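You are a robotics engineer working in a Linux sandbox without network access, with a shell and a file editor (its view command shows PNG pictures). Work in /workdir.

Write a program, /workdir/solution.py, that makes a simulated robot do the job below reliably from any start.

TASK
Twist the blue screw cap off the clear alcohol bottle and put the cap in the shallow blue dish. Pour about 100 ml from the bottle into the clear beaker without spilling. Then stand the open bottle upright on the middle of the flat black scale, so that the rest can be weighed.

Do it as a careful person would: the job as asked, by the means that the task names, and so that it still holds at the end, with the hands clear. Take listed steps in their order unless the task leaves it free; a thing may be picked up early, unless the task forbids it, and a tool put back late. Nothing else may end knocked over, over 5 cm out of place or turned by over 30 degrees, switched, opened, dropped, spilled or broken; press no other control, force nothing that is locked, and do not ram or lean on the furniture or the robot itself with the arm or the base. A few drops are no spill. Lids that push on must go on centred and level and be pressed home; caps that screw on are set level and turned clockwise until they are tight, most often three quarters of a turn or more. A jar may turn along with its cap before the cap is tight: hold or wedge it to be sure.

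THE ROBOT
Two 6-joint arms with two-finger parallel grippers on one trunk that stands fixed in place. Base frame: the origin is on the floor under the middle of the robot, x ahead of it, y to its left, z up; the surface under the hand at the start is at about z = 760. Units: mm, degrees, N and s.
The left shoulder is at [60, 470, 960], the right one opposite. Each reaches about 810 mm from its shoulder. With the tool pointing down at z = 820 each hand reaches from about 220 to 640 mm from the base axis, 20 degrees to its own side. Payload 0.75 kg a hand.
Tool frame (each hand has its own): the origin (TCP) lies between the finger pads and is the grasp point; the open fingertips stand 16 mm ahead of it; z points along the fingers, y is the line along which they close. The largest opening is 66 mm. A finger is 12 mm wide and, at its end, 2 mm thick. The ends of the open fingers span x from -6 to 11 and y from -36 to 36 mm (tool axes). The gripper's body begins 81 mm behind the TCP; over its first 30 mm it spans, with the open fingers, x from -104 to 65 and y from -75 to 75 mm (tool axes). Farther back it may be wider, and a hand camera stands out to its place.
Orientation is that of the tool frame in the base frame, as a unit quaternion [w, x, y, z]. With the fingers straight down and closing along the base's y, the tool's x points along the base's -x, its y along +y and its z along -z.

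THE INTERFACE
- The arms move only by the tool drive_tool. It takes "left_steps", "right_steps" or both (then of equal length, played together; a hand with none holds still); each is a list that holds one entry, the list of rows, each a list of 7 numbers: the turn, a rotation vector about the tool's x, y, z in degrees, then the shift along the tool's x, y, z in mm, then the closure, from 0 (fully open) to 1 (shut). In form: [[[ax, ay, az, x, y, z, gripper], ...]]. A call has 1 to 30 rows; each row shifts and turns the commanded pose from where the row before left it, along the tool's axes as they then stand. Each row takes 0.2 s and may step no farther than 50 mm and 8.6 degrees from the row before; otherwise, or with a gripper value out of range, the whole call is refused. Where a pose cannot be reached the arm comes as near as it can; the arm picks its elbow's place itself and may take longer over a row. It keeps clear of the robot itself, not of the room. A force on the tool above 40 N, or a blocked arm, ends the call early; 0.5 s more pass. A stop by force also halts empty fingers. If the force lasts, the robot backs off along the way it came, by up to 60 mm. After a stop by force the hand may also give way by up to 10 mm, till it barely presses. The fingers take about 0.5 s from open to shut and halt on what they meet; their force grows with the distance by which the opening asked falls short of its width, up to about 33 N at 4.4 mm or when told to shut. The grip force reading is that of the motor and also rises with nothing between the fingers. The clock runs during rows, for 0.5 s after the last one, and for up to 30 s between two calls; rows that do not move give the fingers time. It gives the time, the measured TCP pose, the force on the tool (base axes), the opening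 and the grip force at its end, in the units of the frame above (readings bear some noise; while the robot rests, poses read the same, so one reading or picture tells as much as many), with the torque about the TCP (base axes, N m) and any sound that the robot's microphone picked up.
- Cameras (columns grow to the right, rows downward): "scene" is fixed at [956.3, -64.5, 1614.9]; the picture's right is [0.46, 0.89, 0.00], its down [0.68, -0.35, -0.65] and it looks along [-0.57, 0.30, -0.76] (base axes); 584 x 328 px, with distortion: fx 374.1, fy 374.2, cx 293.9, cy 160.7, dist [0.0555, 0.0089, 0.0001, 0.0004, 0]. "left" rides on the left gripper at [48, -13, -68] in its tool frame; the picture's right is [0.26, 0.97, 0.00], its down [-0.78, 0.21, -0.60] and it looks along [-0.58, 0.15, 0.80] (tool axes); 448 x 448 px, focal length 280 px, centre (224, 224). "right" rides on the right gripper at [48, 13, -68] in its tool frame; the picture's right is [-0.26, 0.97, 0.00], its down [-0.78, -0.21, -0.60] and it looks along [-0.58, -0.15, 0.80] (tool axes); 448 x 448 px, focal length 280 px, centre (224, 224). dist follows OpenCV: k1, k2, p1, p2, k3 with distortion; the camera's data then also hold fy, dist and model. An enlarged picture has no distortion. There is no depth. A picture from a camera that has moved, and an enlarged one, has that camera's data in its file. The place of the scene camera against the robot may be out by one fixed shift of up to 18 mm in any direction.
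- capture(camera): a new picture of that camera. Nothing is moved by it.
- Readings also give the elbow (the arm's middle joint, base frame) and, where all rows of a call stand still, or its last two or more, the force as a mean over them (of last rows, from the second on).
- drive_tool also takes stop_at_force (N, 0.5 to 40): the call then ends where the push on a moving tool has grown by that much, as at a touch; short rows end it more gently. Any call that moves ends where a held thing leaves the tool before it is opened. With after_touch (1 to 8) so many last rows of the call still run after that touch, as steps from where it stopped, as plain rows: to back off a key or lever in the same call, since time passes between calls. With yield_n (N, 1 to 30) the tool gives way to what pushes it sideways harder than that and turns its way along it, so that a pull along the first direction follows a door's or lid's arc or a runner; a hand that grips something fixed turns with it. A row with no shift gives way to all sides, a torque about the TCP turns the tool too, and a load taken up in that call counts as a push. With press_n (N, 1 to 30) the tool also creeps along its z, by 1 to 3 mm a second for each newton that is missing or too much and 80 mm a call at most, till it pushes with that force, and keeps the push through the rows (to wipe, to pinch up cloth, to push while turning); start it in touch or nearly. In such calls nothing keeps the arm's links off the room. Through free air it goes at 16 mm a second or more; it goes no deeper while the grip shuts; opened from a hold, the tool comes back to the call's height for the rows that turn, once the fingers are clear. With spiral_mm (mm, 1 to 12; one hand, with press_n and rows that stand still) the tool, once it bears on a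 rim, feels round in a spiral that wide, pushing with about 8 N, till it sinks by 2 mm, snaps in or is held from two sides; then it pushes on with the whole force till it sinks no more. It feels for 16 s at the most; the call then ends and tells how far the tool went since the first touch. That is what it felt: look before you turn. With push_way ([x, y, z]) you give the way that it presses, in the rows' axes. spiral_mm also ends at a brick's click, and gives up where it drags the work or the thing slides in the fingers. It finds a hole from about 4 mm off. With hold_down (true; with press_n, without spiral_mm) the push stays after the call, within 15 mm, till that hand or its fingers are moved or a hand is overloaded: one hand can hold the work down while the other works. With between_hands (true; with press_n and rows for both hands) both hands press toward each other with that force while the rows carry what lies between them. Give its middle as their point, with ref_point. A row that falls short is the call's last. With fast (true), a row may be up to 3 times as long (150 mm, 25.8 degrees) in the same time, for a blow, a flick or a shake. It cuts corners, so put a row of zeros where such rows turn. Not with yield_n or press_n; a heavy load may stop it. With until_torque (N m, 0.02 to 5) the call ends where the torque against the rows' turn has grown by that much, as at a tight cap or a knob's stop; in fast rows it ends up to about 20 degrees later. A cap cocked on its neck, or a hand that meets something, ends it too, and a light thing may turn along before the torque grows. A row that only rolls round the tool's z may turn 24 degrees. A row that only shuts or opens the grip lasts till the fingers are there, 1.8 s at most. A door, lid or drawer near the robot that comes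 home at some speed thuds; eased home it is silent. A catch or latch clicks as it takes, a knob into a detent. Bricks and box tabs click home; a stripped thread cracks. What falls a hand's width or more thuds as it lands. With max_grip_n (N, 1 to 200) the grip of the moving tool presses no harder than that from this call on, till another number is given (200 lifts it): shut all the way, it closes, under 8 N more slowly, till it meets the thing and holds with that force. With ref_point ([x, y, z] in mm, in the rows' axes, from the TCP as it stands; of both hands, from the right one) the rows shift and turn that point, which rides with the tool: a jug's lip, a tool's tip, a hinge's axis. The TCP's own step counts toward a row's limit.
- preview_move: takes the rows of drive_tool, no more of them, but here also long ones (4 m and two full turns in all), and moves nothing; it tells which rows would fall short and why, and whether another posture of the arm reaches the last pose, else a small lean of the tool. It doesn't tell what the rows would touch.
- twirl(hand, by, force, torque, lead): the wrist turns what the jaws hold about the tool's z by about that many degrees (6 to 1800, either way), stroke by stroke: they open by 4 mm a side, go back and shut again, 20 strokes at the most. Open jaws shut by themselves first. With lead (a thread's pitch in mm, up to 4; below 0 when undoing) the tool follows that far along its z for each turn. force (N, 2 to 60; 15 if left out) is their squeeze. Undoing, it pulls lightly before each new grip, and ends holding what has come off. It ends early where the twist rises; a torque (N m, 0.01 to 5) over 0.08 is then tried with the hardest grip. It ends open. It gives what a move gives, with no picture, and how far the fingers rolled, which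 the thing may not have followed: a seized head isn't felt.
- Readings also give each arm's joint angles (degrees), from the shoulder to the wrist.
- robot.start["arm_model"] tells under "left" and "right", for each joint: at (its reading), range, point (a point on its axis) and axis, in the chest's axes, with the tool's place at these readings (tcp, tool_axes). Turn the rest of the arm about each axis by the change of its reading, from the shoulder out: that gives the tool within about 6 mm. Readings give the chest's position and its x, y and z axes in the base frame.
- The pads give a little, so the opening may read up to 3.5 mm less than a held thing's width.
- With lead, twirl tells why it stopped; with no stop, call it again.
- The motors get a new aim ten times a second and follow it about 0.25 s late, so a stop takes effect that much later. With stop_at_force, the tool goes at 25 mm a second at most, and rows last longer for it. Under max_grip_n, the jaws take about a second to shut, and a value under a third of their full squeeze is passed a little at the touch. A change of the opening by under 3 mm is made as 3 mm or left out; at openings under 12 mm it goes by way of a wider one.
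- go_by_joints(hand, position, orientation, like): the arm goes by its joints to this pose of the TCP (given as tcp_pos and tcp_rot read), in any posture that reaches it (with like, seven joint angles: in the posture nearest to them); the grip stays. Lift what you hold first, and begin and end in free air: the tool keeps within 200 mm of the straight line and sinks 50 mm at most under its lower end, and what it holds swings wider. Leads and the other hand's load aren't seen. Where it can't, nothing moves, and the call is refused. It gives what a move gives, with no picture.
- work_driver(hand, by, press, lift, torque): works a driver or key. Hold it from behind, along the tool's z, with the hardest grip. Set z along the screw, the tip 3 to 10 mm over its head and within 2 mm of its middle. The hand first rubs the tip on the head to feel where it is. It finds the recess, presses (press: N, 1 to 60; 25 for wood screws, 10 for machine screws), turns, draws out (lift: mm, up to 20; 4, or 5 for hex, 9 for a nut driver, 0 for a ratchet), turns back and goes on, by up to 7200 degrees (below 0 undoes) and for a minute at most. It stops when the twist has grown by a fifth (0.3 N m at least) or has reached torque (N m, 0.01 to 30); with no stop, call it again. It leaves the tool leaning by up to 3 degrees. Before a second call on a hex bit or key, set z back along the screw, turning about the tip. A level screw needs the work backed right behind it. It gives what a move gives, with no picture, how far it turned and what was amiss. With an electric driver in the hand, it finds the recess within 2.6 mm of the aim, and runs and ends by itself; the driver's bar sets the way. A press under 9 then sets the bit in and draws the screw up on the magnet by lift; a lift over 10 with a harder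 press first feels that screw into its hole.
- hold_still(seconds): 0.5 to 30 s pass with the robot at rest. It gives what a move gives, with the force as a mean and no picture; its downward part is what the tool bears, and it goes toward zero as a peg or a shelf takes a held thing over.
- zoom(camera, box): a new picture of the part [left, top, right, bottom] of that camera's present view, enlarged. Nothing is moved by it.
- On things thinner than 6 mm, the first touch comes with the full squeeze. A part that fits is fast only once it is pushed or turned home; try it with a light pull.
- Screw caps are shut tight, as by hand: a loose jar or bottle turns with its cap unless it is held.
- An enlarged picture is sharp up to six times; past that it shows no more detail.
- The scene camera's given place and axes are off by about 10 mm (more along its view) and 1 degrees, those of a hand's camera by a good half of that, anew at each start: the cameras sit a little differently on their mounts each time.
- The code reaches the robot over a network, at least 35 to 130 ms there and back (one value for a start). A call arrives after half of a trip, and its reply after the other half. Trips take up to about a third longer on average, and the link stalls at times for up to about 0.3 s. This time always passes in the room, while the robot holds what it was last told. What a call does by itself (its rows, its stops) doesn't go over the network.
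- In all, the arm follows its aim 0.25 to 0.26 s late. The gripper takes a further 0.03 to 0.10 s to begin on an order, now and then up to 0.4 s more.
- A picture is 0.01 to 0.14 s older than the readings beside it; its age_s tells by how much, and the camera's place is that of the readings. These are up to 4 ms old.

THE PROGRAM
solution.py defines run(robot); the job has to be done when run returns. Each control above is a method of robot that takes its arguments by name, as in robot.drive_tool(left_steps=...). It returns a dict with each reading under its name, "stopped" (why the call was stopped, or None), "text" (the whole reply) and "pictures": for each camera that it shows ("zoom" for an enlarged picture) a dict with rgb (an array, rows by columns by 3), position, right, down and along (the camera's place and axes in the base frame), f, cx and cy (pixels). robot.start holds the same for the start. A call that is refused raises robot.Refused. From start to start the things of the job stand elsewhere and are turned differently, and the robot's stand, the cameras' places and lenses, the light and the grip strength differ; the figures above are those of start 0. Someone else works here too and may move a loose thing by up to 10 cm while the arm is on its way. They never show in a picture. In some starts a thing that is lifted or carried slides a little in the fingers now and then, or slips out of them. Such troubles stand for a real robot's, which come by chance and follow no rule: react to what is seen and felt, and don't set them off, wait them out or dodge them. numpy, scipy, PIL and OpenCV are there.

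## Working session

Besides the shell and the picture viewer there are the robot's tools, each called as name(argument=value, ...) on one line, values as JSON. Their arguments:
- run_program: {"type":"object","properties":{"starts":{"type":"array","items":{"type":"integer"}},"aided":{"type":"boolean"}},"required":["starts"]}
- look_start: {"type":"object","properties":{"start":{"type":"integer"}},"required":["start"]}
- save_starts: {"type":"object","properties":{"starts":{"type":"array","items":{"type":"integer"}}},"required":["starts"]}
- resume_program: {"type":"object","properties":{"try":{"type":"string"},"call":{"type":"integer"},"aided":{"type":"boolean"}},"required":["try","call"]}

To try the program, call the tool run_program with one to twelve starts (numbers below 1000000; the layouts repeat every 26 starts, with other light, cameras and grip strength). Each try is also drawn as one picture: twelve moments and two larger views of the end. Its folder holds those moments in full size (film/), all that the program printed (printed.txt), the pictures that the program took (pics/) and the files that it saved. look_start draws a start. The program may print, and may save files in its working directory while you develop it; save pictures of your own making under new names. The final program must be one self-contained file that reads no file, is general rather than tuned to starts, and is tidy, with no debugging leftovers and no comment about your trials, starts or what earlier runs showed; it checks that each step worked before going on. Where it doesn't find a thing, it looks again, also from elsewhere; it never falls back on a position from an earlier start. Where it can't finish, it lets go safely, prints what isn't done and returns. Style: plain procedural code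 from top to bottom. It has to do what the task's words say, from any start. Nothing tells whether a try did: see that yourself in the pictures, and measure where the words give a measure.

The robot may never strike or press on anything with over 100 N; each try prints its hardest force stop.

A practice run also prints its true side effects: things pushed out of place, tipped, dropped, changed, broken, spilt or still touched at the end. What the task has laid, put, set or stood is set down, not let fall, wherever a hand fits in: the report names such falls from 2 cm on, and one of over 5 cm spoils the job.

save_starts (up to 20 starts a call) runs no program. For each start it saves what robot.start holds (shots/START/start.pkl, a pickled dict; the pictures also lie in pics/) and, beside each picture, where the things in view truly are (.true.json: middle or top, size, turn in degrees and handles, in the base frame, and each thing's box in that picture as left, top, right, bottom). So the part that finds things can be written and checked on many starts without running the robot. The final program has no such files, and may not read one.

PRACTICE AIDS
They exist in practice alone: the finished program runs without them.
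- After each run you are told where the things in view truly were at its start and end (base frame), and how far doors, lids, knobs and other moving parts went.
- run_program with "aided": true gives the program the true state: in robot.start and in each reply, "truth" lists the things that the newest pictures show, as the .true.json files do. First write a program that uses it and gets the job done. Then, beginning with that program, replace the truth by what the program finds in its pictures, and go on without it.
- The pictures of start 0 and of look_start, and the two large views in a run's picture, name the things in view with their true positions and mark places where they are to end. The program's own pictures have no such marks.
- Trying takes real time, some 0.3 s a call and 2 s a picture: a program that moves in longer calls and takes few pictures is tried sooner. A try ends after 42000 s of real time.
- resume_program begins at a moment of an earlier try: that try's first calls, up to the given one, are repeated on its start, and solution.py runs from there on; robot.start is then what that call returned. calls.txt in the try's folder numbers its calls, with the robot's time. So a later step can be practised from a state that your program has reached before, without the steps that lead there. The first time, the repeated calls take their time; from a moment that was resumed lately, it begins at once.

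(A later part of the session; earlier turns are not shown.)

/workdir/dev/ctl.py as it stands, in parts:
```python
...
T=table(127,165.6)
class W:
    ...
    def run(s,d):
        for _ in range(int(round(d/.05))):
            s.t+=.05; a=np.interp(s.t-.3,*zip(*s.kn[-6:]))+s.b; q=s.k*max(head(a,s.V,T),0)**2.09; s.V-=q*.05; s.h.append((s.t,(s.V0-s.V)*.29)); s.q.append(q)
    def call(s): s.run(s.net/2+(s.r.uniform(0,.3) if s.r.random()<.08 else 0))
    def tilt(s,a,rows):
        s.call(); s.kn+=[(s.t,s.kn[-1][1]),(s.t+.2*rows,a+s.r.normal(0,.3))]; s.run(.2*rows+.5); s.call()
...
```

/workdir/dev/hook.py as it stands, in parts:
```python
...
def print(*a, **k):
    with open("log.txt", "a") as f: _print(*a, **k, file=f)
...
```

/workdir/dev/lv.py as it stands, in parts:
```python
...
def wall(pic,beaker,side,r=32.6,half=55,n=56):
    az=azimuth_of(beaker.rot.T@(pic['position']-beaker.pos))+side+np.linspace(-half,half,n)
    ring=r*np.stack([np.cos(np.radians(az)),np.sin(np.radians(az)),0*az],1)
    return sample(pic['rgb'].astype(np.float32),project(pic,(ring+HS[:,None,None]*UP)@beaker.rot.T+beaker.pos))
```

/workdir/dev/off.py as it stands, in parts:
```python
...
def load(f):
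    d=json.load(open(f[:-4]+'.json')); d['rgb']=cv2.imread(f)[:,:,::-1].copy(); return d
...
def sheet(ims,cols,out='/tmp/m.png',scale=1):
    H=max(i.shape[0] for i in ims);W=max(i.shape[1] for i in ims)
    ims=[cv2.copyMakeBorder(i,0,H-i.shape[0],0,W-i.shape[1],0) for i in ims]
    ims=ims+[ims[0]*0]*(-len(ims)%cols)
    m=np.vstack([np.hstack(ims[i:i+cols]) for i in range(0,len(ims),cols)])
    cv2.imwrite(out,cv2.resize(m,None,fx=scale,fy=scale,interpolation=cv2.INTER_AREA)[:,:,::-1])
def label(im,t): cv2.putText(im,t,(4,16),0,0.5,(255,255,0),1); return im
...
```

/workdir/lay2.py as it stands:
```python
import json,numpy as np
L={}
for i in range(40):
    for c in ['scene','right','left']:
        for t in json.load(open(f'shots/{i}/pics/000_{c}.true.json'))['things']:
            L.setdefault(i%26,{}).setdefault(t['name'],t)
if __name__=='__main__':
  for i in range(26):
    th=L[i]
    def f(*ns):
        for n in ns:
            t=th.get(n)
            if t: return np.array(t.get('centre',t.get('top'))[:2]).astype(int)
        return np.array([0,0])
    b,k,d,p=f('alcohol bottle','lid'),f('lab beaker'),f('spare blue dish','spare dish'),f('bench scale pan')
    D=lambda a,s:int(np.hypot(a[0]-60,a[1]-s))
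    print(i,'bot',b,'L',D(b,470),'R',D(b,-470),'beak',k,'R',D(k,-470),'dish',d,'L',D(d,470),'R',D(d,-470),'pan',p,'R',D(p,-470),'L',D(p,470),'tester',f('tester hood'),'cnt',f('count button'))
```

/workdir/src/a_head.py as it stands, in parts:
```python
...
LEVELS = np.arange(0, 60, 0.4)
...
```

View /tmp/m.png

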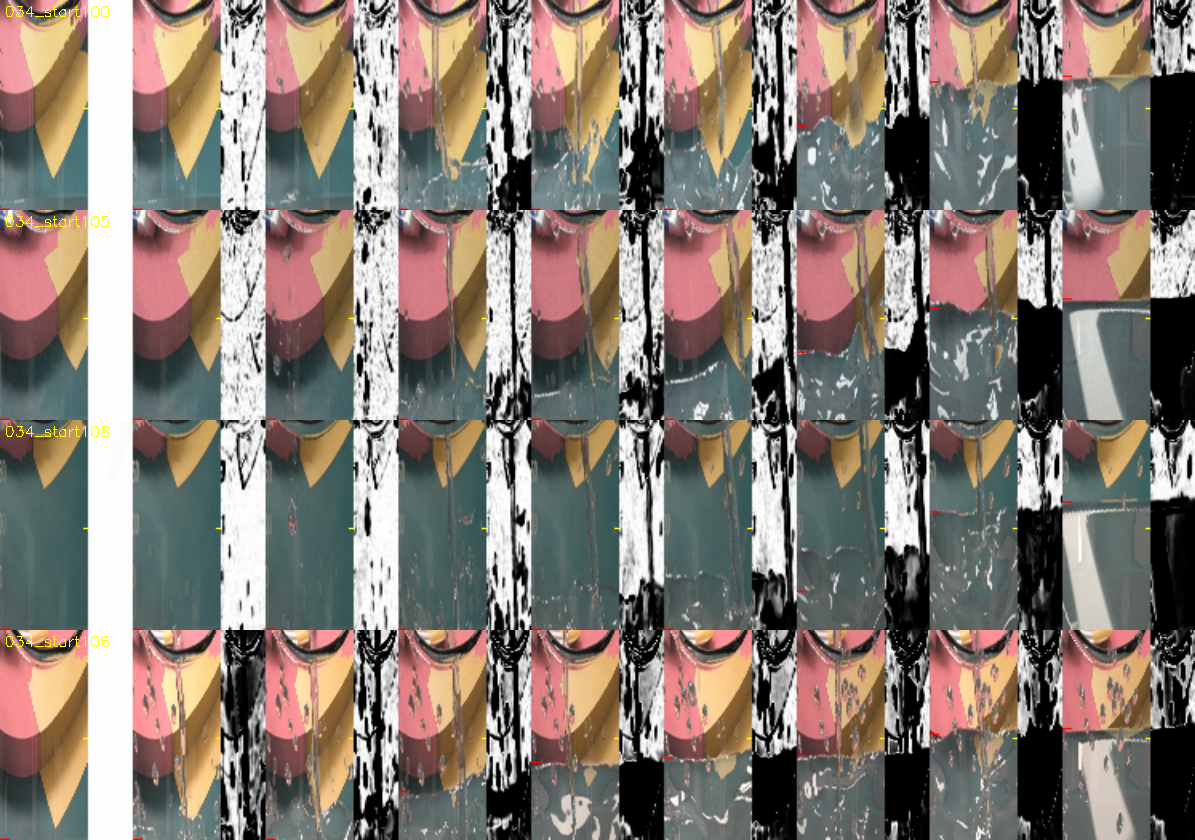

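View /tmp/m2.png

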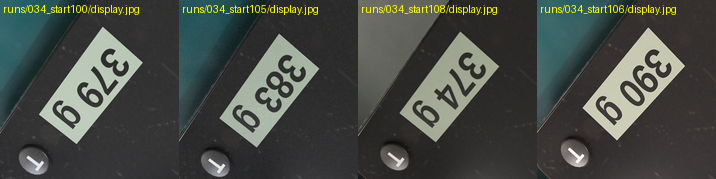

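```bash
cd /workdir; cat > dev/walls2.py <<'E'
exec(open('/workdir/dev/off.py').read())
import pickle
def level(wall,empty):
    gain = np.median(wall[LEVELS > 40].sum(2) / (empty[LEVELS > 40].sum(2) + 1))
    change = np.linalg.norm(cv2.GaussianBlur(wall / gain - empty, (0, 0), 1.5), axis=2)
    least = np.percentile(change, 20, axis=1)
    thr = 2*np.percentile(least[LEVELS > 40],30)+1.5
    return np.argmax(np.cumsum(np.clip(least/thr - 1, -0.4, 0.8))), least, thr
rows=[]; NW=int(os.environ.get("NW",11))
for r in sys.argv[1:]:
    W=pickle.load(open(r+'/walls.pkl','rb')); empty=W[0][1].astype(np.float32); ims=[]; o=[]
    for t,w in W[1:]:
        k,least,thr=level(w.astype(np.float32),empty); o.append(f"{LEVELS[k]*3.45:.0f}")
        im=w.copy(); im[k,:6]=(255,0,0); im[72,-3:]=(255,255,0)
        g=np.zeros((150,28,3),np.uint8); g[np.arange(28)[None]<least[:,None]*1.5]=200; g[:,min(int(thr*1.5),27)]=(255,0,0)
        ims.append(np.hstack([im,g])[::-1])
    print(r,' '.join(o),f'thr {thr:.1f}')
    rows.append(label(cv2.resize(np.hstack(ims[-NW:]),None,fx=1.6,fy=1.1),r[5:]))
sheet(rows,1)
E
NW=11 python3 dev/walls2.py runs/034_start{100,105,108,106} runs/033_start{8,9,12,19}
```

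```text
runs/034_start100 0 0 0 0 0 0 0 0 33 77 52 92 127 132 thr 7.6
runs/034_start105 0 0 0 0 0 0 0 0 26 36 46 70 110 120 thr 3.9
runs/034_start108 0 0 0 0 0 0 0 0 0 4 34 54 80 120 128 thr 3.8
runs/034_start106 0 0 0 0 0 0 0 0 0 33 50 77 81 84 108 109 thr 11.4
runs/033_start8 0 0 0 0 0 0 0 0 21 36 59 81 84 104 101 thr 3.1
runs/033_start9 0 0 0 0 0 0 0 0 34 47 65 76 80 84 97 115 108 thr 3.8
runs/033_start12 0 0 0 0 0 0 0 4 47 54 76 77 95 98 101 106 116 112 thr 2.9
runs/033_start19 0 0 0 0 0 0 0 19 19 47 63 68 73 76 92 112 101 thr 4.1
```

View /tmp/m.png

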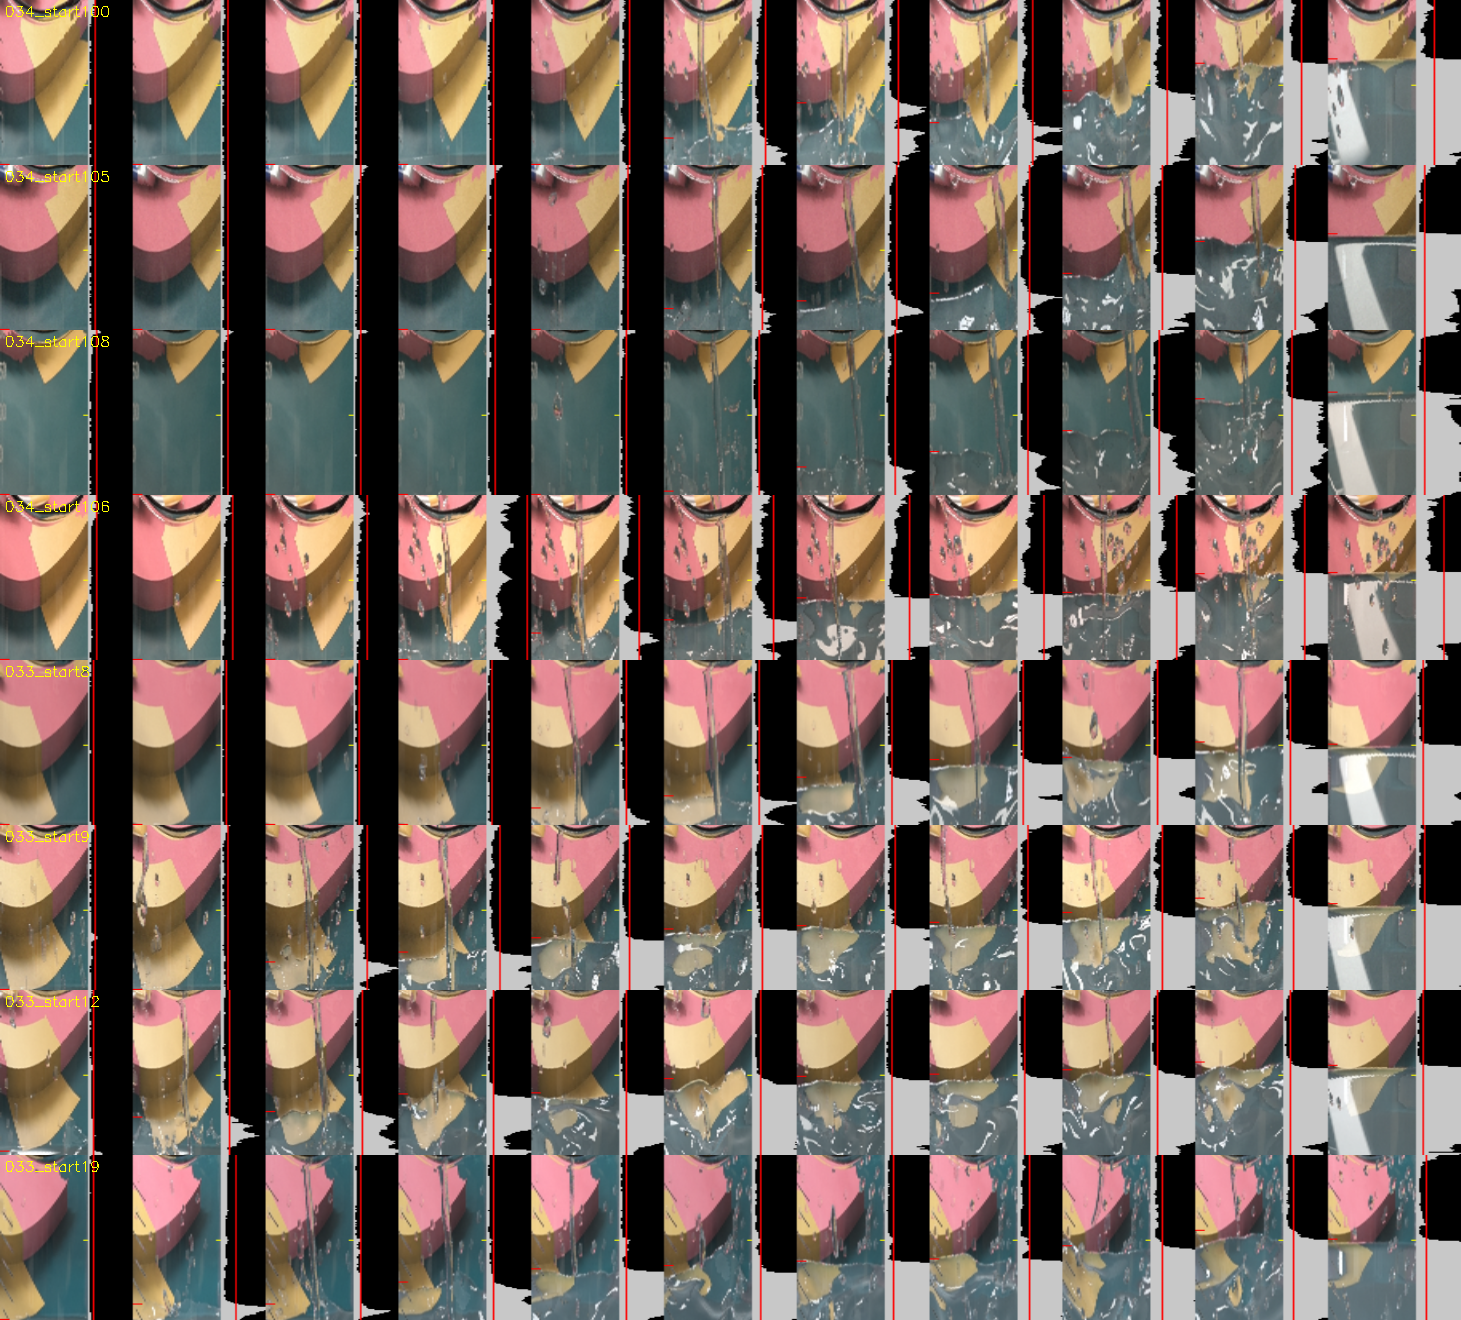

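```bash
cd /workdir; cat > dev/ctl2.py <<'E'
import sys; sys.path.insert(0,'/workdir/dev')
from ctl import W, np
def vol(w):
    t,h=w.level(); v=h*3.45
    if v<w.blind: return 0
    return v+(w.r.uniform(0,25) if w.q[-1]>2 and w.r.random()<.12 else 0)+(3 if w.q[-1]>2 else 0)
def pour(w,FAST,MID,LEAD,CAP,DIV):
    w.blind=w.r.choice([20,30,35,50]); tilt=48
    for n in range(4):
        w.tilt(tilt,1 if n==0 else 7); T=[];V=[]
        while tilt<100:
            t=w.t; v=vol(w)
            if v==0:
                tilt+=FAST; w.tilt(tilt,1); continue
            T.append(t);V.append(v); ago=np.array(T[-3:])-t
            flow=np.clip(np.polyfit(ago,V[-3:],1)[0],0,24) if len(T)>1 else (15 if n==0 else 0)
            v=np.mean(V[-3:]-flow*ago)
            if v+LEAD*flow>=100: break
            if flow<min(CAP,(100-v)/DIV): tilt+=MID; w.tilt(tilt,1)
            else: w.call(); w.run(.5); w.call()
        peak=tilt; tilt-=3; w.tilt(48,4); w.run(2.2)
        if vol(w)>88: break
    q=np.array(w.q)
    return w.V0-w.V,n+1,((q>0.01)&(q<3)).sum()*.05,(q>0.01).sum()*.05,q.max(),peak+w.b
for P in [(3,1.2,.8,11,3),(2.5,1.2,.8,11,3),(2.5,1.5,.5,12,2.5),(2.5,1.5,.5,12,2),(2.5,1.2,.4,12,2),(2.5,1.8,.6,12,2)]:
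    o=np.array([pour(W(i),*P) for i in range(150)])
    print(P,f"ml {o[:,0].mean():.0f}±{o[:,0].std():.1f} [{o[:,0].min():.0f},{o[:,0].max():.0f}] portions {o[:,1].mean():.2f} drip {o[:,2].mean():.1f}s flow {o[:,3].mean():.1f}s qmax {o[:,4].mean():.0f}/{o[:,4].max():.0f} peak {o[:,5].mean():.0f}")
E
python3 dev/ctl2.py
```

```text
(3, 1.2, 0.8, 11, 3) ml 99±6.9 [84,124] portions 1.10 drip 2.0s flow 10.3s qmax 28/51 peak 81
(2.5, 1.2, 0.8, 11, 3) ml 98±5.6 [85,118] portions 1.21 drip 2.5s flow 12.0s qmax 23/47 peak 81
(2.5, 1.5, 0.5, 12, 2.5) ml 101±6.5 [87,118] portions 1.05 drip 2.2s flow 11.4s qmax 24/47 peak 81
(2.5, 1.5, 0.5, 12, 2) ml 102±6.6 [87,119] portions 1.05 drip 2.2s flow 11.3s qmax 24/47 peak 81
(2.5, 1.2, 0.4, 12, 2) ml 102±6.3 [88,118] portions 1.05 drip 2.2s flow 11.7s qmax 23/47 peak 81
(2.5, 1.8, 0.6, 12, 2) ml 102±7.1 [86,119] portions 1.06 drip 2.2s flow 11.0s qmax 25/47 peak 82
```

```bash
cd /workdir; cat src/a_head.py src/b_motion.py
```

```text
"""Uncap the alcohol bottle, put the cap in the dish, pour 100 ml into the beaker, stand the bottle on the scale.

The left hand lifts the bottle by its cap and hands it to the right hand, which keeps it until it stands on the scale.
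The left hand turns the cap off, lays it in the dish and from then on serves as the eye.
An arm's readings are off by centimetres, so every approach is steered by what a hand camera sees.
Units are mm and degrees. A "pose" is a pair of a position and a rotation matrix.
"""
from collections import namedtuple
from types import SimpleNamespace

import cv2
import numpy as np
from scipy.optimize import least_squares
from scipy.spatial.transform import Rotation

UP = np.array([0.0, 0.0, 1.0])
LEVEL = np.eye(3)
TABLE = 760.0
CLEAR_H, LOOKOUT_H = 1040.0, 1110.0  # with its TCP and its camera this high, the left hand is above everything

# The robot
SHOULDER = {"left": np.array([60.0, 470.0, 960.0]), "right": np.array([60.0, -470.0, 960.0])}
MIRROR = {"left": -1, "right": 1}
UPPER_ARM, ELBOW_OFFSET, FOREARM, HAND, LONGEST = 300.0, 59.5, 300.0, 199.7, 598.0
JOINT_RANGE = np.array([[-175, -104, 2, -175, -105, -175], [175, 70, 178, 175, 126, 175]], float)
SLACK = np.array([[0.2, 2.2, 0.75, 0.3, 0.7, 0.3], [-0.2, 0.0, -0.1, -0.3, -0.15, -0.3]])  # lag when falling, rising
LOAD_LAG = np.array([0, 0.7, 0.35, 0, 0.2, 0])  # what the bottle's weight adds to it
OPENING = 66.0
PAST_FINGERS, PAST_CAP = [-0.31, 0.14, 0.94], [-0.15, 0.13, 0.98]  # clear lines of sight of the left camera, tool axes

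# The things; heights are from each thing's foot
BODY_R, LABEL_LOW, BAND_LOW, BAND_HIGH = 34.0, 39.1, 99.7, 115.0
RING_R, RING_H, MOUTH_R, MOUTH_H = 16.7, 170.9, 14.0, 188.0
CAP_R, CAP_LOW, CAP_TOP = 16.8, 175.0, 191.0
DISH_R, DISH_H, DISH_FLOOR = 61.0, 24.0, 4.0
BEAKER_R, BEAKER_H, RIM_R, SPOUT = 33.5, 94.0, 34.2, 3.8
SCALE_LONG, SCALE_WIDE, SCALE_H, PAN_SHIFT = 220.0, 170.0, 18.0, 18.0
DISPLAY_NEAR, DISPLAY_FAR, DISPLAY_HALF = -98.0, -73.5, 31.0

# The way the job is done
LIFT_H, TWIST_H = 183.0, 194.5  # the left TCP on the bottle's axis, to lift the bottle and to turn only its cap
GRIP_H, GRIP_DEPTH = 108.0, 10.0  # the right hand holds the bottle at this height, this far behind its TCP
MEETING = np.array([305.0, 55.0, TABLE + 78])  # the bottle's foot while both hands work on it
POUR_WAY, DRY_TILT = -10.0, 48.0  # the azimuth in which the bottle is tipped, and a tilt at which nothing runs out
WANTED_ML, ML_PER_MM = 100.0, 3.45  # the beaker's graduation
LEVELS = np.arange(0, 60, 0.4)

Sighting = namedtuple("Sighting", "pos rot match")  # a thing's foot and axes, and how well its outline fitted
me = SimpleNamespace()  # the robot, its latest reading, its commands and what it has seen


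class Trouble(Exception):
    """A step did not work."""


# ---------------------------------------------------------------- geometry

def unit(v):
    return np.asarray(v, float) / max(np.linalg.norm(v), 1e-9)


def turn(vector):
    return Rotation.from_rotvec(np.asarray(vector, float), degrees=True).as_matrix()


def turn_of(rot):
    return Rotation.from_matrix(rot).as_rotvec(degrees=True)


def heading(azimuth):
    return turn(UP * azimuth)[:, 0]


def azimuth_of(v):
    return np.degrees(np.arctan2(v[1], v[0]))


def gap(a, b):
    """Distance along the table."""
    return np.linalg.norm((np.asarray(a) - b)[:2])


def swing(a, b):
    """The shortest rotation that takes the direction a to b."""
    axis = np.cross(a, b)
    return turn(unit(axis) * np.degrees(np.arctan2(np.linalg.norm(axis), a @ b)))


def pointing(azimuth, pitch):
    """A tool that points `pitch` below level, with level jaws and its camera underneath."""
    return turn(UP * azimuth) @ turn([0, 90 + pitch, 0])


# ---------------------------------------------------------------- moving the arms

def pose(hand):
    w, x, y, z = me.reading[hand + "_tcp_rot"]
    return np.array(me.reading[hand + "_tcp_pos"], float), Rotation.from_quat([x, y, z, w]).as_matrix()


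def width(hand):
    return me.reading[hand + "_gripper_width"]


def holds(hand):
    """Whether the left hand has the cap, or the right hand the bottle, between its fingers."""
    return me.closure[hand] == 1 and (abs(width(hand) - 2 * CAP_R) < 6 if hand == "left" else width(hand) > 50)


def joints_for(hand, pos, rot, bent=None):
    """The six joint angles of a pose. At work the left wrist is bent down (1) and the right one up (-1)."""
    wrist = pos - HAND * rot[:, 2] - SHOULDER[hand]
    upper, crook = np.hypot(UPPER_ARM, ELBOW_OFFSET), np.arctan2(ELBOW_OFFSET, UPPER_ARM)
    bend = np.arccos(np.clip((wrist @ wrist - upper ** 2 - FOREARM ** 2) / (2 * upper * FOREARM), -1, 0.95))
    lift = np.arctan2(gap(wrist, 0), wrist[2]) - np.arctan2(FOREARM * np.sin(bend), upper + FOREARM * np.cos(bend))
    rest = (turn(UP * azimuth_of(wrist)) @ turn([0, np.degrees(lift + bend), 0])).T @ rot
    mirror, bent = MIRROR[hand], bent or -MIRROR[hand]
    return np.degrees([mirror * np.arctan2(wrist[1], wrist[0]), lift - crook, bend + crook,
                       mirror * np.arctan2(bent * rest[1, 2], bent * rest[0, 2]),
                       bent * np.arccos(np.clip(rest[2, 2], -1, 1)),
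                       mirror * np.arctan2(bent * rest[2, 1], -bent * rest[2, 0])])


def pose_for(hand, joints):
    about_z = UP * MIRROR[hand]
    upper = turn(about_z * joints[0]) @ turn([0, joints[1], 0])
    fore = upper @ turn([0, joints[2], 0])
    rot = fore @ turn(about_z * joints[3]) @ turn([0, joints[4], 0]) @ turn(about_z * joints[5])
    return SHOULDER[hand] + upper @ [ELBOW_OFFSET, 0, UPPER_ARM] + FOREARM * fore[:, 2] + HAND * rot[:, 2], rot


def reachable(hand, pos, rot, spare=0.0):
    joints = joints_for(hand, pos, rot)
    stretch = np.linalg.norm(pos - HAND * rot[:, 2] - SHOULDER[hand])
    return stretch < LONGEST - spare and np.all((joints > JOINT_RANGE[0] + 3) & (joints < JOINT_RANGE[1] - 3))


def between(start, end, step, degrees):
    """Evenly spaced poses after `start`, up to `end`."""
    rotation = turn_of(start[1].T @ end[1])
    count = int(np.ceil(max(np.linalg.norm(end[0] - start[0]) / step, np.linalg.norm(rotation) / degrees, 1e-3)))
    return [(start[0] + (end[0] - start[0]) * s, start[1] @ turn(rotation * s)) for s in np.arange(1, count + 1) / count]


def drive(hand, aims, **options):
    """Command these poses, one a row."""
    rows = []
    for pos, rot in aims:
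        last_pos, last_rot = me.aim[hand]
        rows.append(np.r_[turn_of(last_rot.T @ rot), last_rot.T @ (pos - last_pos), me.closure[hand]].tolist())
        me.aim[hand] = (pos, rot)
    for first in range(0, len(rows), 30):
        me.reading = me.robot.drive_tool(**{hand + "_steps": [rows[first:first + 30]]}, **options)
        if me.reading["stopped"] or "short" in me.reading["text"]:
            me.aim[hand] = pose(hand)
            raise Trouble(f"the {hand} arm did not get through ({me.reading['stopped'] or 'out of reach'})")


def go(hand, *path, step=25.0, degrees=5.0, learn=True, settle=True):
    """Pass through poses in straight lines.

    Each joint is commanded ahead by its slack, which is learnt on the way. To settle, the command
    returns to the middle of the slack, where the arm neither creeps nor sags under a new load.
    """
    waypoints, load = [pose(hand), *path], LOAD_LAG * (me.loaded == hand)
    held, aim = joints_for(hand, *pose(hand)), joints_for(hand, *me.aim[hand])
    way, aims, (falling, rising) = np.zeros(6), [me.aim[hand]], me.slack[hand]
    for start, end in zip(waypoints, waypoints[1:]):
        for target in between(start, end, step, degrees):
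            wanted = joints_for(hand, *target)
            moves = np.abs(wanted - held) > 0.08
            way[moves], held[moves] = np.sign(wanted - held)[moves], wanted[moves]
            aim = np.where(moves, wanted - load - np.where(way > 0, rising, falling), aim)
            aims += between(aims[-1], pose_for(hand, aim), 45, 8)
    if settle:
        aims += 2 * aims[-1:] + between(aims[-1], pose_for(hand, held - load - (falling + rising) / 2), 45, 8)
    drive(hand, aims[1:])
    if settle and learn:
        lag = joints_for(hand, *pose(hand)) - aim - load
        rising[way > 0], falling[way < 0] = lag[way > 0], lag[way < 0]


def reach(hand, pos, rot, within=1.5, tries=3, step=25.0):
    for _ in range(tries):
        go(hand, (pos, rot), step=step)
        if np.linalg.norm(pose(hand)[0] - pos) < within and np.linalg.norm(turn_of(pose(hand)[1].T @ rot)) < 1:
            return


def jump(hand, pos, rot, bent=None):
    """A long move through free air, by the joints."""
    x, y, z, w = Rotation.from_matrix(rot).as_quat().tolist()
    me.reading = me.robot.go_by_joints(hand=hand, position=pos.tolist(), orientation=[w, x, y, z],
                                       like=np.insert(joints_for(hand, pos, rot, bent), 2, 0).tolist())
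    me.aim[hand] = pose(hand) if me.reading["stopped"] else (pos, rot)
    if me.reading["stopped"]:
        raise Trouble(f"the {hand} arm did not get through ({me.reading['stopped']})")


def set_grip(hand, closure):
    me.closure[hand] = closure
    drive(hand, [me.aim[hand]])


def roll(hand, angle):
    pos, rot = me.aim[hand]
    count = int(np.ceil(abs(angle) / 20))
    drive(hand, [(pos, rot @ turn(UP * angle * i / count)) for i in range(1, count + 1)])


def set_down(hand, pos, rot):
    """Lower what the hand holds, from this pose on, until it rests on something, and let go."""
    for depth in range(0, 45, 4):
        go(hand, (pos - UP * depth, rot), step=4, learn=False)
        if pose(hand)[0][2] > pos[2] - depth + 6:
            break
    set_grip(hand, 0)
    if me.loaded == hand:
        me.loaded = None


def raise_left():
    """Draw the left hand back along its fingers, then up to where it is clear of everything."""
    pos, rot = pose("left")
    pos = pos - 55 * rot[:, 2] + UP * 8
    inward = heading(azimuth_of(SHOULDER["left"] - pos))
    go("left", (pos, rot), (pos + max(CLEAR_H - pos[2], 0) * (UP + 0.4 * inward), rot), learn=False)


def withdraw_right():
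    """Slide the open right hand up to the bottle's shoulder, which its tips can pass, and take it away."""
    set_grip("right", 0)
    pos, rot = pose("right")
    if pos[2] < CLEAR_H:
        up = -rot[:, 0]
        go("right", (pos + 48 * up, rot), step=8, learn=False)
        go("right", (pos + 50 * up - 90 * rot[:, 2], rot), (pos + 130 * up - 130 * rot[:, 2], rot))
    park("right")


def park(hand, azimuth=0, pitch=28):
    jump(hand, SHOULDER[hand] + 340 * heading(azimuth) + UP * 170, pointing(azimuth, pitch), bent=1)
```

```bash
cd /workdir; cat src/c_vision.py src/d_look.py
```

```text
# ---------------------------------------------------------------- finding outlines in pictures

def project(pic, points):
    d = np.asarray(points, float) - pic["position"]
    depth = np.maximum(d @ pic["along"], 1.0)
    return np.stack([pic["f"] * (d @ pic["right"]) / depth + pic["cx"] - 0.5,
                     pic["f"] * (d @ pic["down"]) / depth + pic["cy"] - 0.5], -1)


def sample(image, pixels):
    flat = np.asarray(pixels, np.float32).reshape(-1, pixels.shape[-2], 2)
    values = cv2.remap(image, flat, None, cv2.INTER_LINEAR, borderMode=cv2.BORDER_REPLICATE)
    return values.reshape(pixels.shape[:-1] + image.shape[2:])


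def in_view(pic, pixels):
    """Which pixels are inside the picture and not behind the hand's own fingers."""
    return sample(pic["free"], pixels) > 0.9


def finger_corners(side, opening):
    """Along the outer and the inner edge of a finger, from its root to its tip and back."""
    corners = np.array([[10.22, 12.71, -10], [4.9, 1.93, 16], [-4.9, 0, 16], [-17.94, 3.54, -20]])
    return (corners + [0, opening / 2, 0]) * [1, side, 1]


def prepare(pic):
    """Add the colour channels that the outlines are searched in."""
    pic = dict(pic, **{k: np.asarray(pic[k], float) for k in ("position", "right", "down", "along")})
    red, green, blue = cv2.split(cv2.GaussianBlur(pic["rgb"].astype(np.float32), (0, 0), 0.8))
    grey = (red + green + blue) / 3
    broad = cv2.medianBlur(np.ascontiguousarray(pic["rgb"], np.uint8), 9).astype(np.float32)
    fine = 58 * np.linalg.norm(cv2.merge([red, green, blue]) - broad, axis=2) / (broad.mean(2) + 20)
    pic.update(grey=grey, blue=blue - green, navy=100 * (blue - green) / (green + 40), pale=blue, tint=np.abs(green - red),
               glass=cv2.GaussianBlur(4 * np.sqrt(fine), (0, 0), 1.2), free=np.zeros_like(grey))
    pic["free"][2:-2, 2:-2] = 1
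    return pic


def mask(pic, corners):
    """Leave out the part of the picture that a convex body covers."""
    hull = cv2.convexHull(project(pic, corners).astype(np.int32))
    cv2.fillConvexPoly(pic["free"], hull, 0)
    cv2.polylines(pic["free"], [hull], True, 0, int(pic["f"] / 35))


def mask_hand(pic, hand):
    pos, rot = pose(hand)
    for side in (-1, 1):
        a, b, c, d = finger_corners(side, width(hand))
        mask(pic, np.array([b + 2.2 * (a - b), b, c, c + 2.5 * (d - c), a + [-25, 40 * side, -60]]) @ rot.T + pos)
    if hand == "left" and holds(hand):
        cap = [CAP_R * heading(a) + UP * (TWIST_H - h) for a in range(0, 360, 20) for h in (CAP_LOW - 2, CAP_TOP)]
        mask(pic, np.array(cap) @ rot.T + pos)


# An outline is a list of strokes (points, tangents, normals, channel) in a thing's own frame, as seen
# from `eye`. The channel grows along the normal; "~grey" may go either way, "glass" is a thin streak.

def arc(eye, radius, height, part, brighter, channel, count=24):
    facing = np.arctan2(eye[1], eye[0])
    half = np.arccos(min(radius / max(gap(eye, 0), 1e-6), 1))
    first, last = {"front": (-0.88 * half, 0.88 * half), "back": (half + 0.1, 2 * np.pi - half - 0.1),
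                   "all": (0, 2 * np.pi * (1 - 1 / count))}[part]
    angle = facing + np.linspace(first, last, count)
    out = np.stack([np.cos(angle), np.sin(angle), 0 * angle], 1)
    normal = {"in": -out, "up": 0 * out + UP, "down": 0 * out - UP}[brighter]
    return [(radius * out + height * UP, np.cross(UP, out), normal, channel)] if last - first > 0.5 else []


def segment(a, b, normal, channel, count):
    a, b = np.asarray(a, float), np.asarray(b, float)
    return [(np.linspace(a, b, count), np.tile(unit(b - a), (count, 1)), np.tile(normal, (count, 1)), channel)]


def flanks(eye, radius, low, high, channel, count):
    strokes = []
    for side in (-1, 1) if gap(eye, 0) > 1.05 * radius else ():
        out = heading(azimuth_of(eye) + side * np.degrees(np.arccos(radius / gap(eye, 0))))
        strokes += segment(radius * out + low * UP, radius * out + high * UP, -out, channel, count)
    return strokes


def finger_outline(eye):
    strokes = []
    for side in (-1, 1):
        a, b, c, d = finger_corners(side, OPENING)
        for p, q, normal, count in ((b, a, [1, 0.3 * side, 0.3], 20), (b - [0, 1.88 * side, 0], c, [0, -side, 0.3], 8),
                                    (c, d, [0, -side, 0], 20)):
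            strokes += segment(p + 0.12 * (q - p), p + 0.88 * (q - p), normal, "grey", count)
    return strokes


def cap_outline(eye):
    top, ring = ("back", "front") if eye[2] > CAP_TOP else ("front", "back")
    return (flanks(eye, CAP_R, CAP_LOW + 2, CAP_TOP - 2, "blue", 8) + arc(eye, RING_R, RING_H, ring, "in", "blue")
            + arc(eye, CAP_R - 0.35, CAP_TOP, top, "in" if top == "back" else "down", "blue", 30))


def loose_cap_outline(eye):
    height = CAP_TOP - CAP_LOW
    return (flanks(eye, CAP_R, 2, height - 2, "navy", 6) + arc(eye, CAP_R, 0.5, "front", "in", "navy")
            + arc(eye, CAP_R - 0.35, height, "back", "in", "navy"))


def label_outline(eye):
    return (arc(eye, BODY_R, BAND_HIGH, "front", "down", "blue") + arc(eye, BODY_R, BAND_LOW, "front", "up", "blue")
            + flanks(eye, BODY_R, BAND_LOW + 2, BAND_HIGH - 2, "blue", 6)
            + arc(eye, BODY_R, LABEL_LOW, "front", "up", "grey", 12)
            + flanks(eye, BODY_R, LABEL_LOW + 4, BAND_LOW - 4, "~grey", 8))


def bottle_outline(eye):
    return cap_outline(eye) + label_outline(eye)


def open_outline(eye):
    return arc(eye, RING_R, RING_H, "all", "in", "blue", 36) + label_outline(eye)


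def dish_outline(eye):
    return arc(eye, DISH_R, DISH_H, "all", "in", "pale", 72)


def beaker_outline(eye):
    """The rim with its spout, whose far side shows only from steeply above, the wall and the foot."""
    angle = np.linspace(-np.pi, np.pi, 72, endpoint=False)
    out = np.stack([np.cos(angle), np.sin(angle), 0 * angle], 1)
    rim = out * (RIM_R + SPOUT * np.maximum(1 - np.abs(angle) / 0.42, 0))[:, None] + BEAKER_H * UP
    shows = (out @ heading(azimuth_of(eye)) > -0.45) | (eye[2] - BEAKER_H > 0.75 * gap(eye, 0))
    return ([(rim[shows], (np.roll(rim, -1, 0) - np.roll(rim, 1, 0))[shows], out[shows], "glass")]
            + flanks(eye, BEAKER_R, 5, BEAKER_H - 12, "glass", 16) + arc(eye, BEAKER_R, 1.8, "front", "in", "glass", 16))


def scale_outline(eye):
    strokes = []
    for out, half, across in ((LEVEL[0], SCALE_LONG / 2, SCALE_WIDE / 2), (LEVEL[1], SCALE_WIDE / 2, SCALE_LONG / 2)):
        for side in (out, -out):
            middle = half * side + UP * (SCALE_H - 1)
            way = np.cross(UP, side) * (across - 16)
            strokes += segment(middle - way, middle + way, side, "tint", 24)
    for x, inward in ((DISPLAY_NEAR, LEVEL[0]), (DISPLAY_FAR, -LEVEL[0])):
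        strokes += segment([x, -DISPLAY_HALF + 3, SCALE_H], [x, DISPLAY_HALF - 3, SCALE_H], inward, "grey", 10)
    for y in (-DISPLAY_HALF, DISPLAY_HALF):
        strokes += segment([DISPLAY_NEAR + 3, y, SCALE_H], [DISPLAY_FAR - 3, y, SCALE_H], [0, -y, 0], "grey", 6)
    return strokes


def strokes_in_picture(pic, outline, pos, rot):
    """The outline's points, their pixels, the normals in the picture and each point's channel."""
    strokes = outline(rot.T @ (pic["position"] - pos))
    points, tangents, normals = (np.vstack([s[i] for s in strokes]) for i in range(3))
    pixels, ahead, aside = (project(pic, p @ rot.T + pos) for p in (points, points + tangents, points + normals))
    across = (ahead - pixels)[:, ::-1] * [-1, 1]
    across /= np.linalg.norm(across, axis=1, keepdims=True) + 1e-9
    across *= np.where((across * (aside - pixels)).sum(1) < 0, -1, 1)[:, None]
    return points, pixels, across, np.concatenate([[s[3]] * len(s[0]) for s in strokes])


def nearest_edges(pic, channel, pixels, across, span):
    """How far along each normal the clearest edge within `span` lies, and how strong it is."""
    steps = np.arange(-span, span + 0.01, 0.5)
    at = pixels[:, None] + steps[:, None] * across[:, None]
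    image, half = pic[channel.strip("~")], 0.5 * across[:, None]
    if channel == "glass":
        strength = sample(image, at) - (sample(image, at + 9 * half) + sample(image, at - 9 * half)) / 2
        strength = cv2.blur(strength, (1, 3)) * 1.5
    else:
        strength = sample(image, at + half) - sample(image, at - half)
    strength = np.abs(strength) if channel[0] == "~" else strength
    peak = np.clip(np.argmax(strength * (1 - 0.4 * (steps / span) ** 2), 1), 1, len(steps) - 2)
    a, b, c = (strength[np.arange(len(peak)), peak + i] for i in (-1, 0, 1))
    return steps[peak] + 0.5 * np.clip((a - c) / (2 * np.minimum(a - 2 * b + c, -1e-6)), -1, 1), b


def fit(pic, outline, pos, rot, span, shift_by, lean):
    """Move and lean the outline onto the picture's edges; "match" is the share of its seen points that lie on one."""
    pivot = np.vstack([s[0] for s in outline(rot.T @ (pic["position"] - pos))]).mean(0)

    def placed(x):
        leaned = rot @ turn(x[3:])
        return pos + rot @ pivot + x[:3] - leaned @ pivot, leaned

    x = np.zeros(6)
    for reach in (span, 0.6 * span, max(0.35 * span, 3), 2):
        points, pixels, across, channels = strokes_in_picture(pic, outline, *placed(x))
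        shift, strength = np.zeros((2, len(points)))
        for channel in set(channels):
            some = channels == channel
            shift[some], strength[some] = nearest_edges(pic, channel, pixels[some], across[some], reach)
        seen = in_view(pic, pixels)
        found = seen & (strength > 2)
        edges = pixels + shift[:, None] * across

        def misses(x):
            p, r = placed(x)
            return ((project(pic, points @ r.T + p) - edges) * across).sum(1)[found]

        def cost(x, soft=max(reach / 5, 0.5)):
            miss = misses(x)
            return np.r_[miss / (1 + (miss / soft) ** 2) ** 0.4, x[:3] / shift_by, x[3:5] / lean, x[5] / 30]

        x = least_squares(cost, x).x
    hits = np.abs(misses(x)) < np.where(channels[found] == "glass", 1.5, 1.0)
    return Sighting(*placed(x), hits.sum() / max(seen.sum(), 0.6 * len(seen)))


def edge_map(pic, channel, blur):
    """Gradients of a channel, softly cut off so that faint and strong edges count nearly alike."""
    image = cv2.GaussianBlur(pic[channel.strip("~")], (0, 0), blur)
    if channel == "glass":
        peak = image - cv2.GaussianBlur(image, (0, 0), 3 * blur)
        return peak / np.hypot(peak, 1) * pic["free"]
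    slope = np.dstack([cv2.Sobel(image, cv2.CV_32F, 1, 0), cv2.Sobel(image, cv2.CV_32F, 0, 1)]) * blur / 8
    return slope / np.sqrt((slope ** 2).sum(2, keepdims=True) + 2.0 ** 2) * pic["free"][..., None]


def locate(pic, outline, pos, rot=LEVEL, wide=30.0, deep=30.0, lean=4.0, yaws=(0,), standing=False):
    """Search a thing within `wide` (along the table if `standing`) and `deep` along the line of sight, and fit it."""
    middle = np.vstack([s[0] for s in outline(rot.T @ (pic["position"] - pos))]).mean(0)
    sight = pos + rot @ middle - pic["position"]
    pixel = np.linalg.norm(sight) / pic["f"]
    step = max(2.5 * pixel, wide / 28)
    side = np.arange(-wide, wide + step / 2, step)
    shifts = np.stack(np.meshgrid(side, side, np.linspace(-deep, deep, 3 if standing else 5)), -1).reshape(-1, 3)
    shifts = shifts @ np.vstack([(LEVEL if standing else swing(UP, unit(sight)).T)[:2], unit(sight)])
    maps, scores = {}, np.zeros((len(yaws), len(shifts)))
    for score, yaw in zip(scores, yaws):
        turned = rot @ turn(UP * yaw)
        points, _, across, channels = strokes_in_picture(pic, outline, pos, turned)
        for channel in set(channels):
            some = np.flatnonzero(channels == channel)[::2]
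            if channel not in maps:
                maps[channel] = edge_map(pic, channel, 0.6 * step / pixel)
            value = sample(maps[channel], project(pic, points[some] @ turned.T + pos + shifts[:, None]))
            value = value if channel == "glass" else (value * across[some]).sum(2)
            score += (np.abs(value) - 0.3 if channel[0] == "~" else value).sum(1)
    fits = []
    for _ in range(4):
        i, j = np.unravel_index(np.argmax(scores), scores.shape)
        fits.append(fit(pic, outline, pos + shifts[j], rot @ turn(UP * yaws[i]), 3.5 * step / pixel, deep / 2, lean))
        scores[:, np.linalg.norm(shifts - shifts[j], axis=1) < 4 * step] = -np.inf
    return max(fits, key=lambda f: f.match)


# ---------------------------------------------------------------- looking

# For each thing: its outline, the height to look at, half its size, the turns to try, the match that counts
THINGS = {"bottle": (bottle_outline, 130, 90, (0,), 0.55),
          "open bottle": (open_outline, 115, 90, (0,), 0.5),
          "cap": (loose_cap_outline, 8, 25, (0,), 0.75),
          "dish": (dish_outline, DISH_H, 70, (0,), 0.65),
          "beaker": (beaker_outline, 55, 60, range(0, 360, 30), 0.68),
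          "scale": (scale_outline, SCALE_H, 140, range(0, 360, 10), 0.6)}
TILES = [np.array([x, y, TABLE]) for y in (0, -200, 200) for x in (570, 370)]


def carrier(camera):
    return pose(camera) if camera in SHOULDER else (np.zeros(3), LEVEL)


def note_cameras(pictures):
    """Keep each camera's geometry relative to what carries it."""
    for camera, pic in pictures.items():
        pos, rot = carrier(camera)
        axes = {k: rot.T @ pic[k] for k in ("right", "down", "along")}
        me.view[camera] = dict(pic, position=rot.T @ (pic["position"] - pos), **axes)


def picture(camera, centre=None, half=0.0):
    """A new picture; given a centre, it is enlarged to `half` mm around that point."""
    if centre is None:
        pic = prepare(me.robot.capture(camera=camera)["pictures"][camera])
    else:
        view, (pos, rot) = me.view[camera], carrier(camera)
        centre, size = rot.T @ (centre - pos), np.array(view["rgb"].shape[1::-1])
        span = int(np.clip(view["f"] * half / np.linalg.norm(centre - view["position"]), size[1] / 12, size[1] / 2))
        middle = np.clip(project(view, centre), span, size - span).astype(int)
        pic = prepare(me.robot.zoom(camera=camera, box=np.r_[middle - span, middle + span].tolist())["pictures"]["zoom"])
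    if camera in me.mount_error:
        pic["position"] = pic["position"] + pose(camera)[1] @ me.mount_error[camera]
        mask_hand(pic, camera)
    return pic


def calibrate(hand):
    """Learn from its own open fingers, seen against the room, where a hand's camera truly sits."""
    for azimuth, pitch in ((0, 28), (15, 20), (-15, 35), (30, 28)):
        park(hand, azimuth * MIRROR[hand], pitch)
        pic = picture(hand)
        pos, rot = pose(hand)
        fingers = locate(pic, finger_outline, pos, rot, wide=25, deep=18, lean=0.01)
        if fingers.match > 0.9:
            me.mount_error[hand] = rot.T @ (pos - fingers.pos)
            me.view[hand]["position"] = rot.T @ (pic["position"] - fingers.pos)
            return
    raise Trouble(f"the {hand} camera does not see its fingers")


def look(pic, outline, before, wide, lean=0.05, enough=0.5):
    """See a thing again, near to where it was."""
    seen = locate(pic, outline, before.pos, before.rot, wide, 0.7 * wide, lean)
    if seen.match < enough:
        raise Trouble("a thing is no longer where it was seen")
    return seen


def viewpoint(target, azimuth, pitch, distance):
    """The left tool's pose for looking at `target` in this direction and from this far."""
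    frame = pointing(azimuth, pitch)
    rot = frame @ swing(unit(PAST_CAP if holds("left") else PAST_FINGERS), UP)
    return target - distance * frame[:, 2] - rot @ me.view["left"]["position"], rot


def look_from_above(target):
    azimuth = azimuth_of(target - SHOULDER["left"])
    for pitch in range(55, 15, -3):
        pos, rot = viewpoint(target, azimuth, pitch, (LOOKOUT_H - target[2]) / np.sin(np.radians(pitch)))
        if reachable("left", pos, rot, spare=20):
            return jump("left", pos, rot)
    raise Trouble("the left hand can't reach a place to look from")


def spot(camera, name, near, wide):
    """Search one picture for a thing that stands on the table."""
    outline, height, half, yaws, _ = THINGS[name]
    pic = picture(camera, near + UP * height, half + wide)
    seen = locate(pic, outline, near, LEVEL, wide, 25, 0.5 if camera == "scene" else 2, yaws, standing=True)
    if abs(seen.pos[2] - TABLE) > 55 or seen.rot[2, 2] < 0.985:
        return Sighting(near, LEVEL, 0)
    if camera == "scene":
        sight = seen.pos - pic["position"]
        seen = seen._replace(pos=seen.pos - sight * (seen.pos[2] - TABLE) / sight[2])
    if name == "beaker" and gap(seen.pos, (held_bottle() if holds("right") else me.seen["bottle"]).pos) < 50:
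        return Sighting(near, LEVEL, 0)  # the bottle is just as wide and as clear
    return seen


def hints(name):
    """Places to look for a thing: where it was, where the fixed camera sees it, then all over the table."""
    if name in me.seen:
        yield me.seen[name].pos, 60
        yield me.seen[name].pos, 115
    for seen in sorted((spot("scene", name, tile, 115) for tile in TILES), key=lambda s: -s.match)[:2]:
        if seen.match > 0.5:
            yield seen.pos, 60
    for tile in TILES:
        yield tile, 115


def find(name):
    """Bring the left camera over a thing and see it from there."""
    _, height, _, _, enough = THINGS[name]
    for near, wide in hints(name):
        look_from_above(near + UP * height)
        seen = spot("left", name, near, wide)
        if seen.match > 0.7 * enough and gap(seen.pos, near) > 45:
            look_from_above(seen.pos + UP * height)
            seen = spot("left", name, seen.pos, 30)
        if seen.match > enough:
            me.seen[name] = seen
            return seen
    raise Trouble(f"the {name} is not to be seen")


def survey():
    for hand in ("right", "left"):
        if hand not in me.mount_error:
            calibrate(hand)
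    for name in ("bottle", "dish", "beaker", "scale"):
        find(name)
    me.done.add("find")
```

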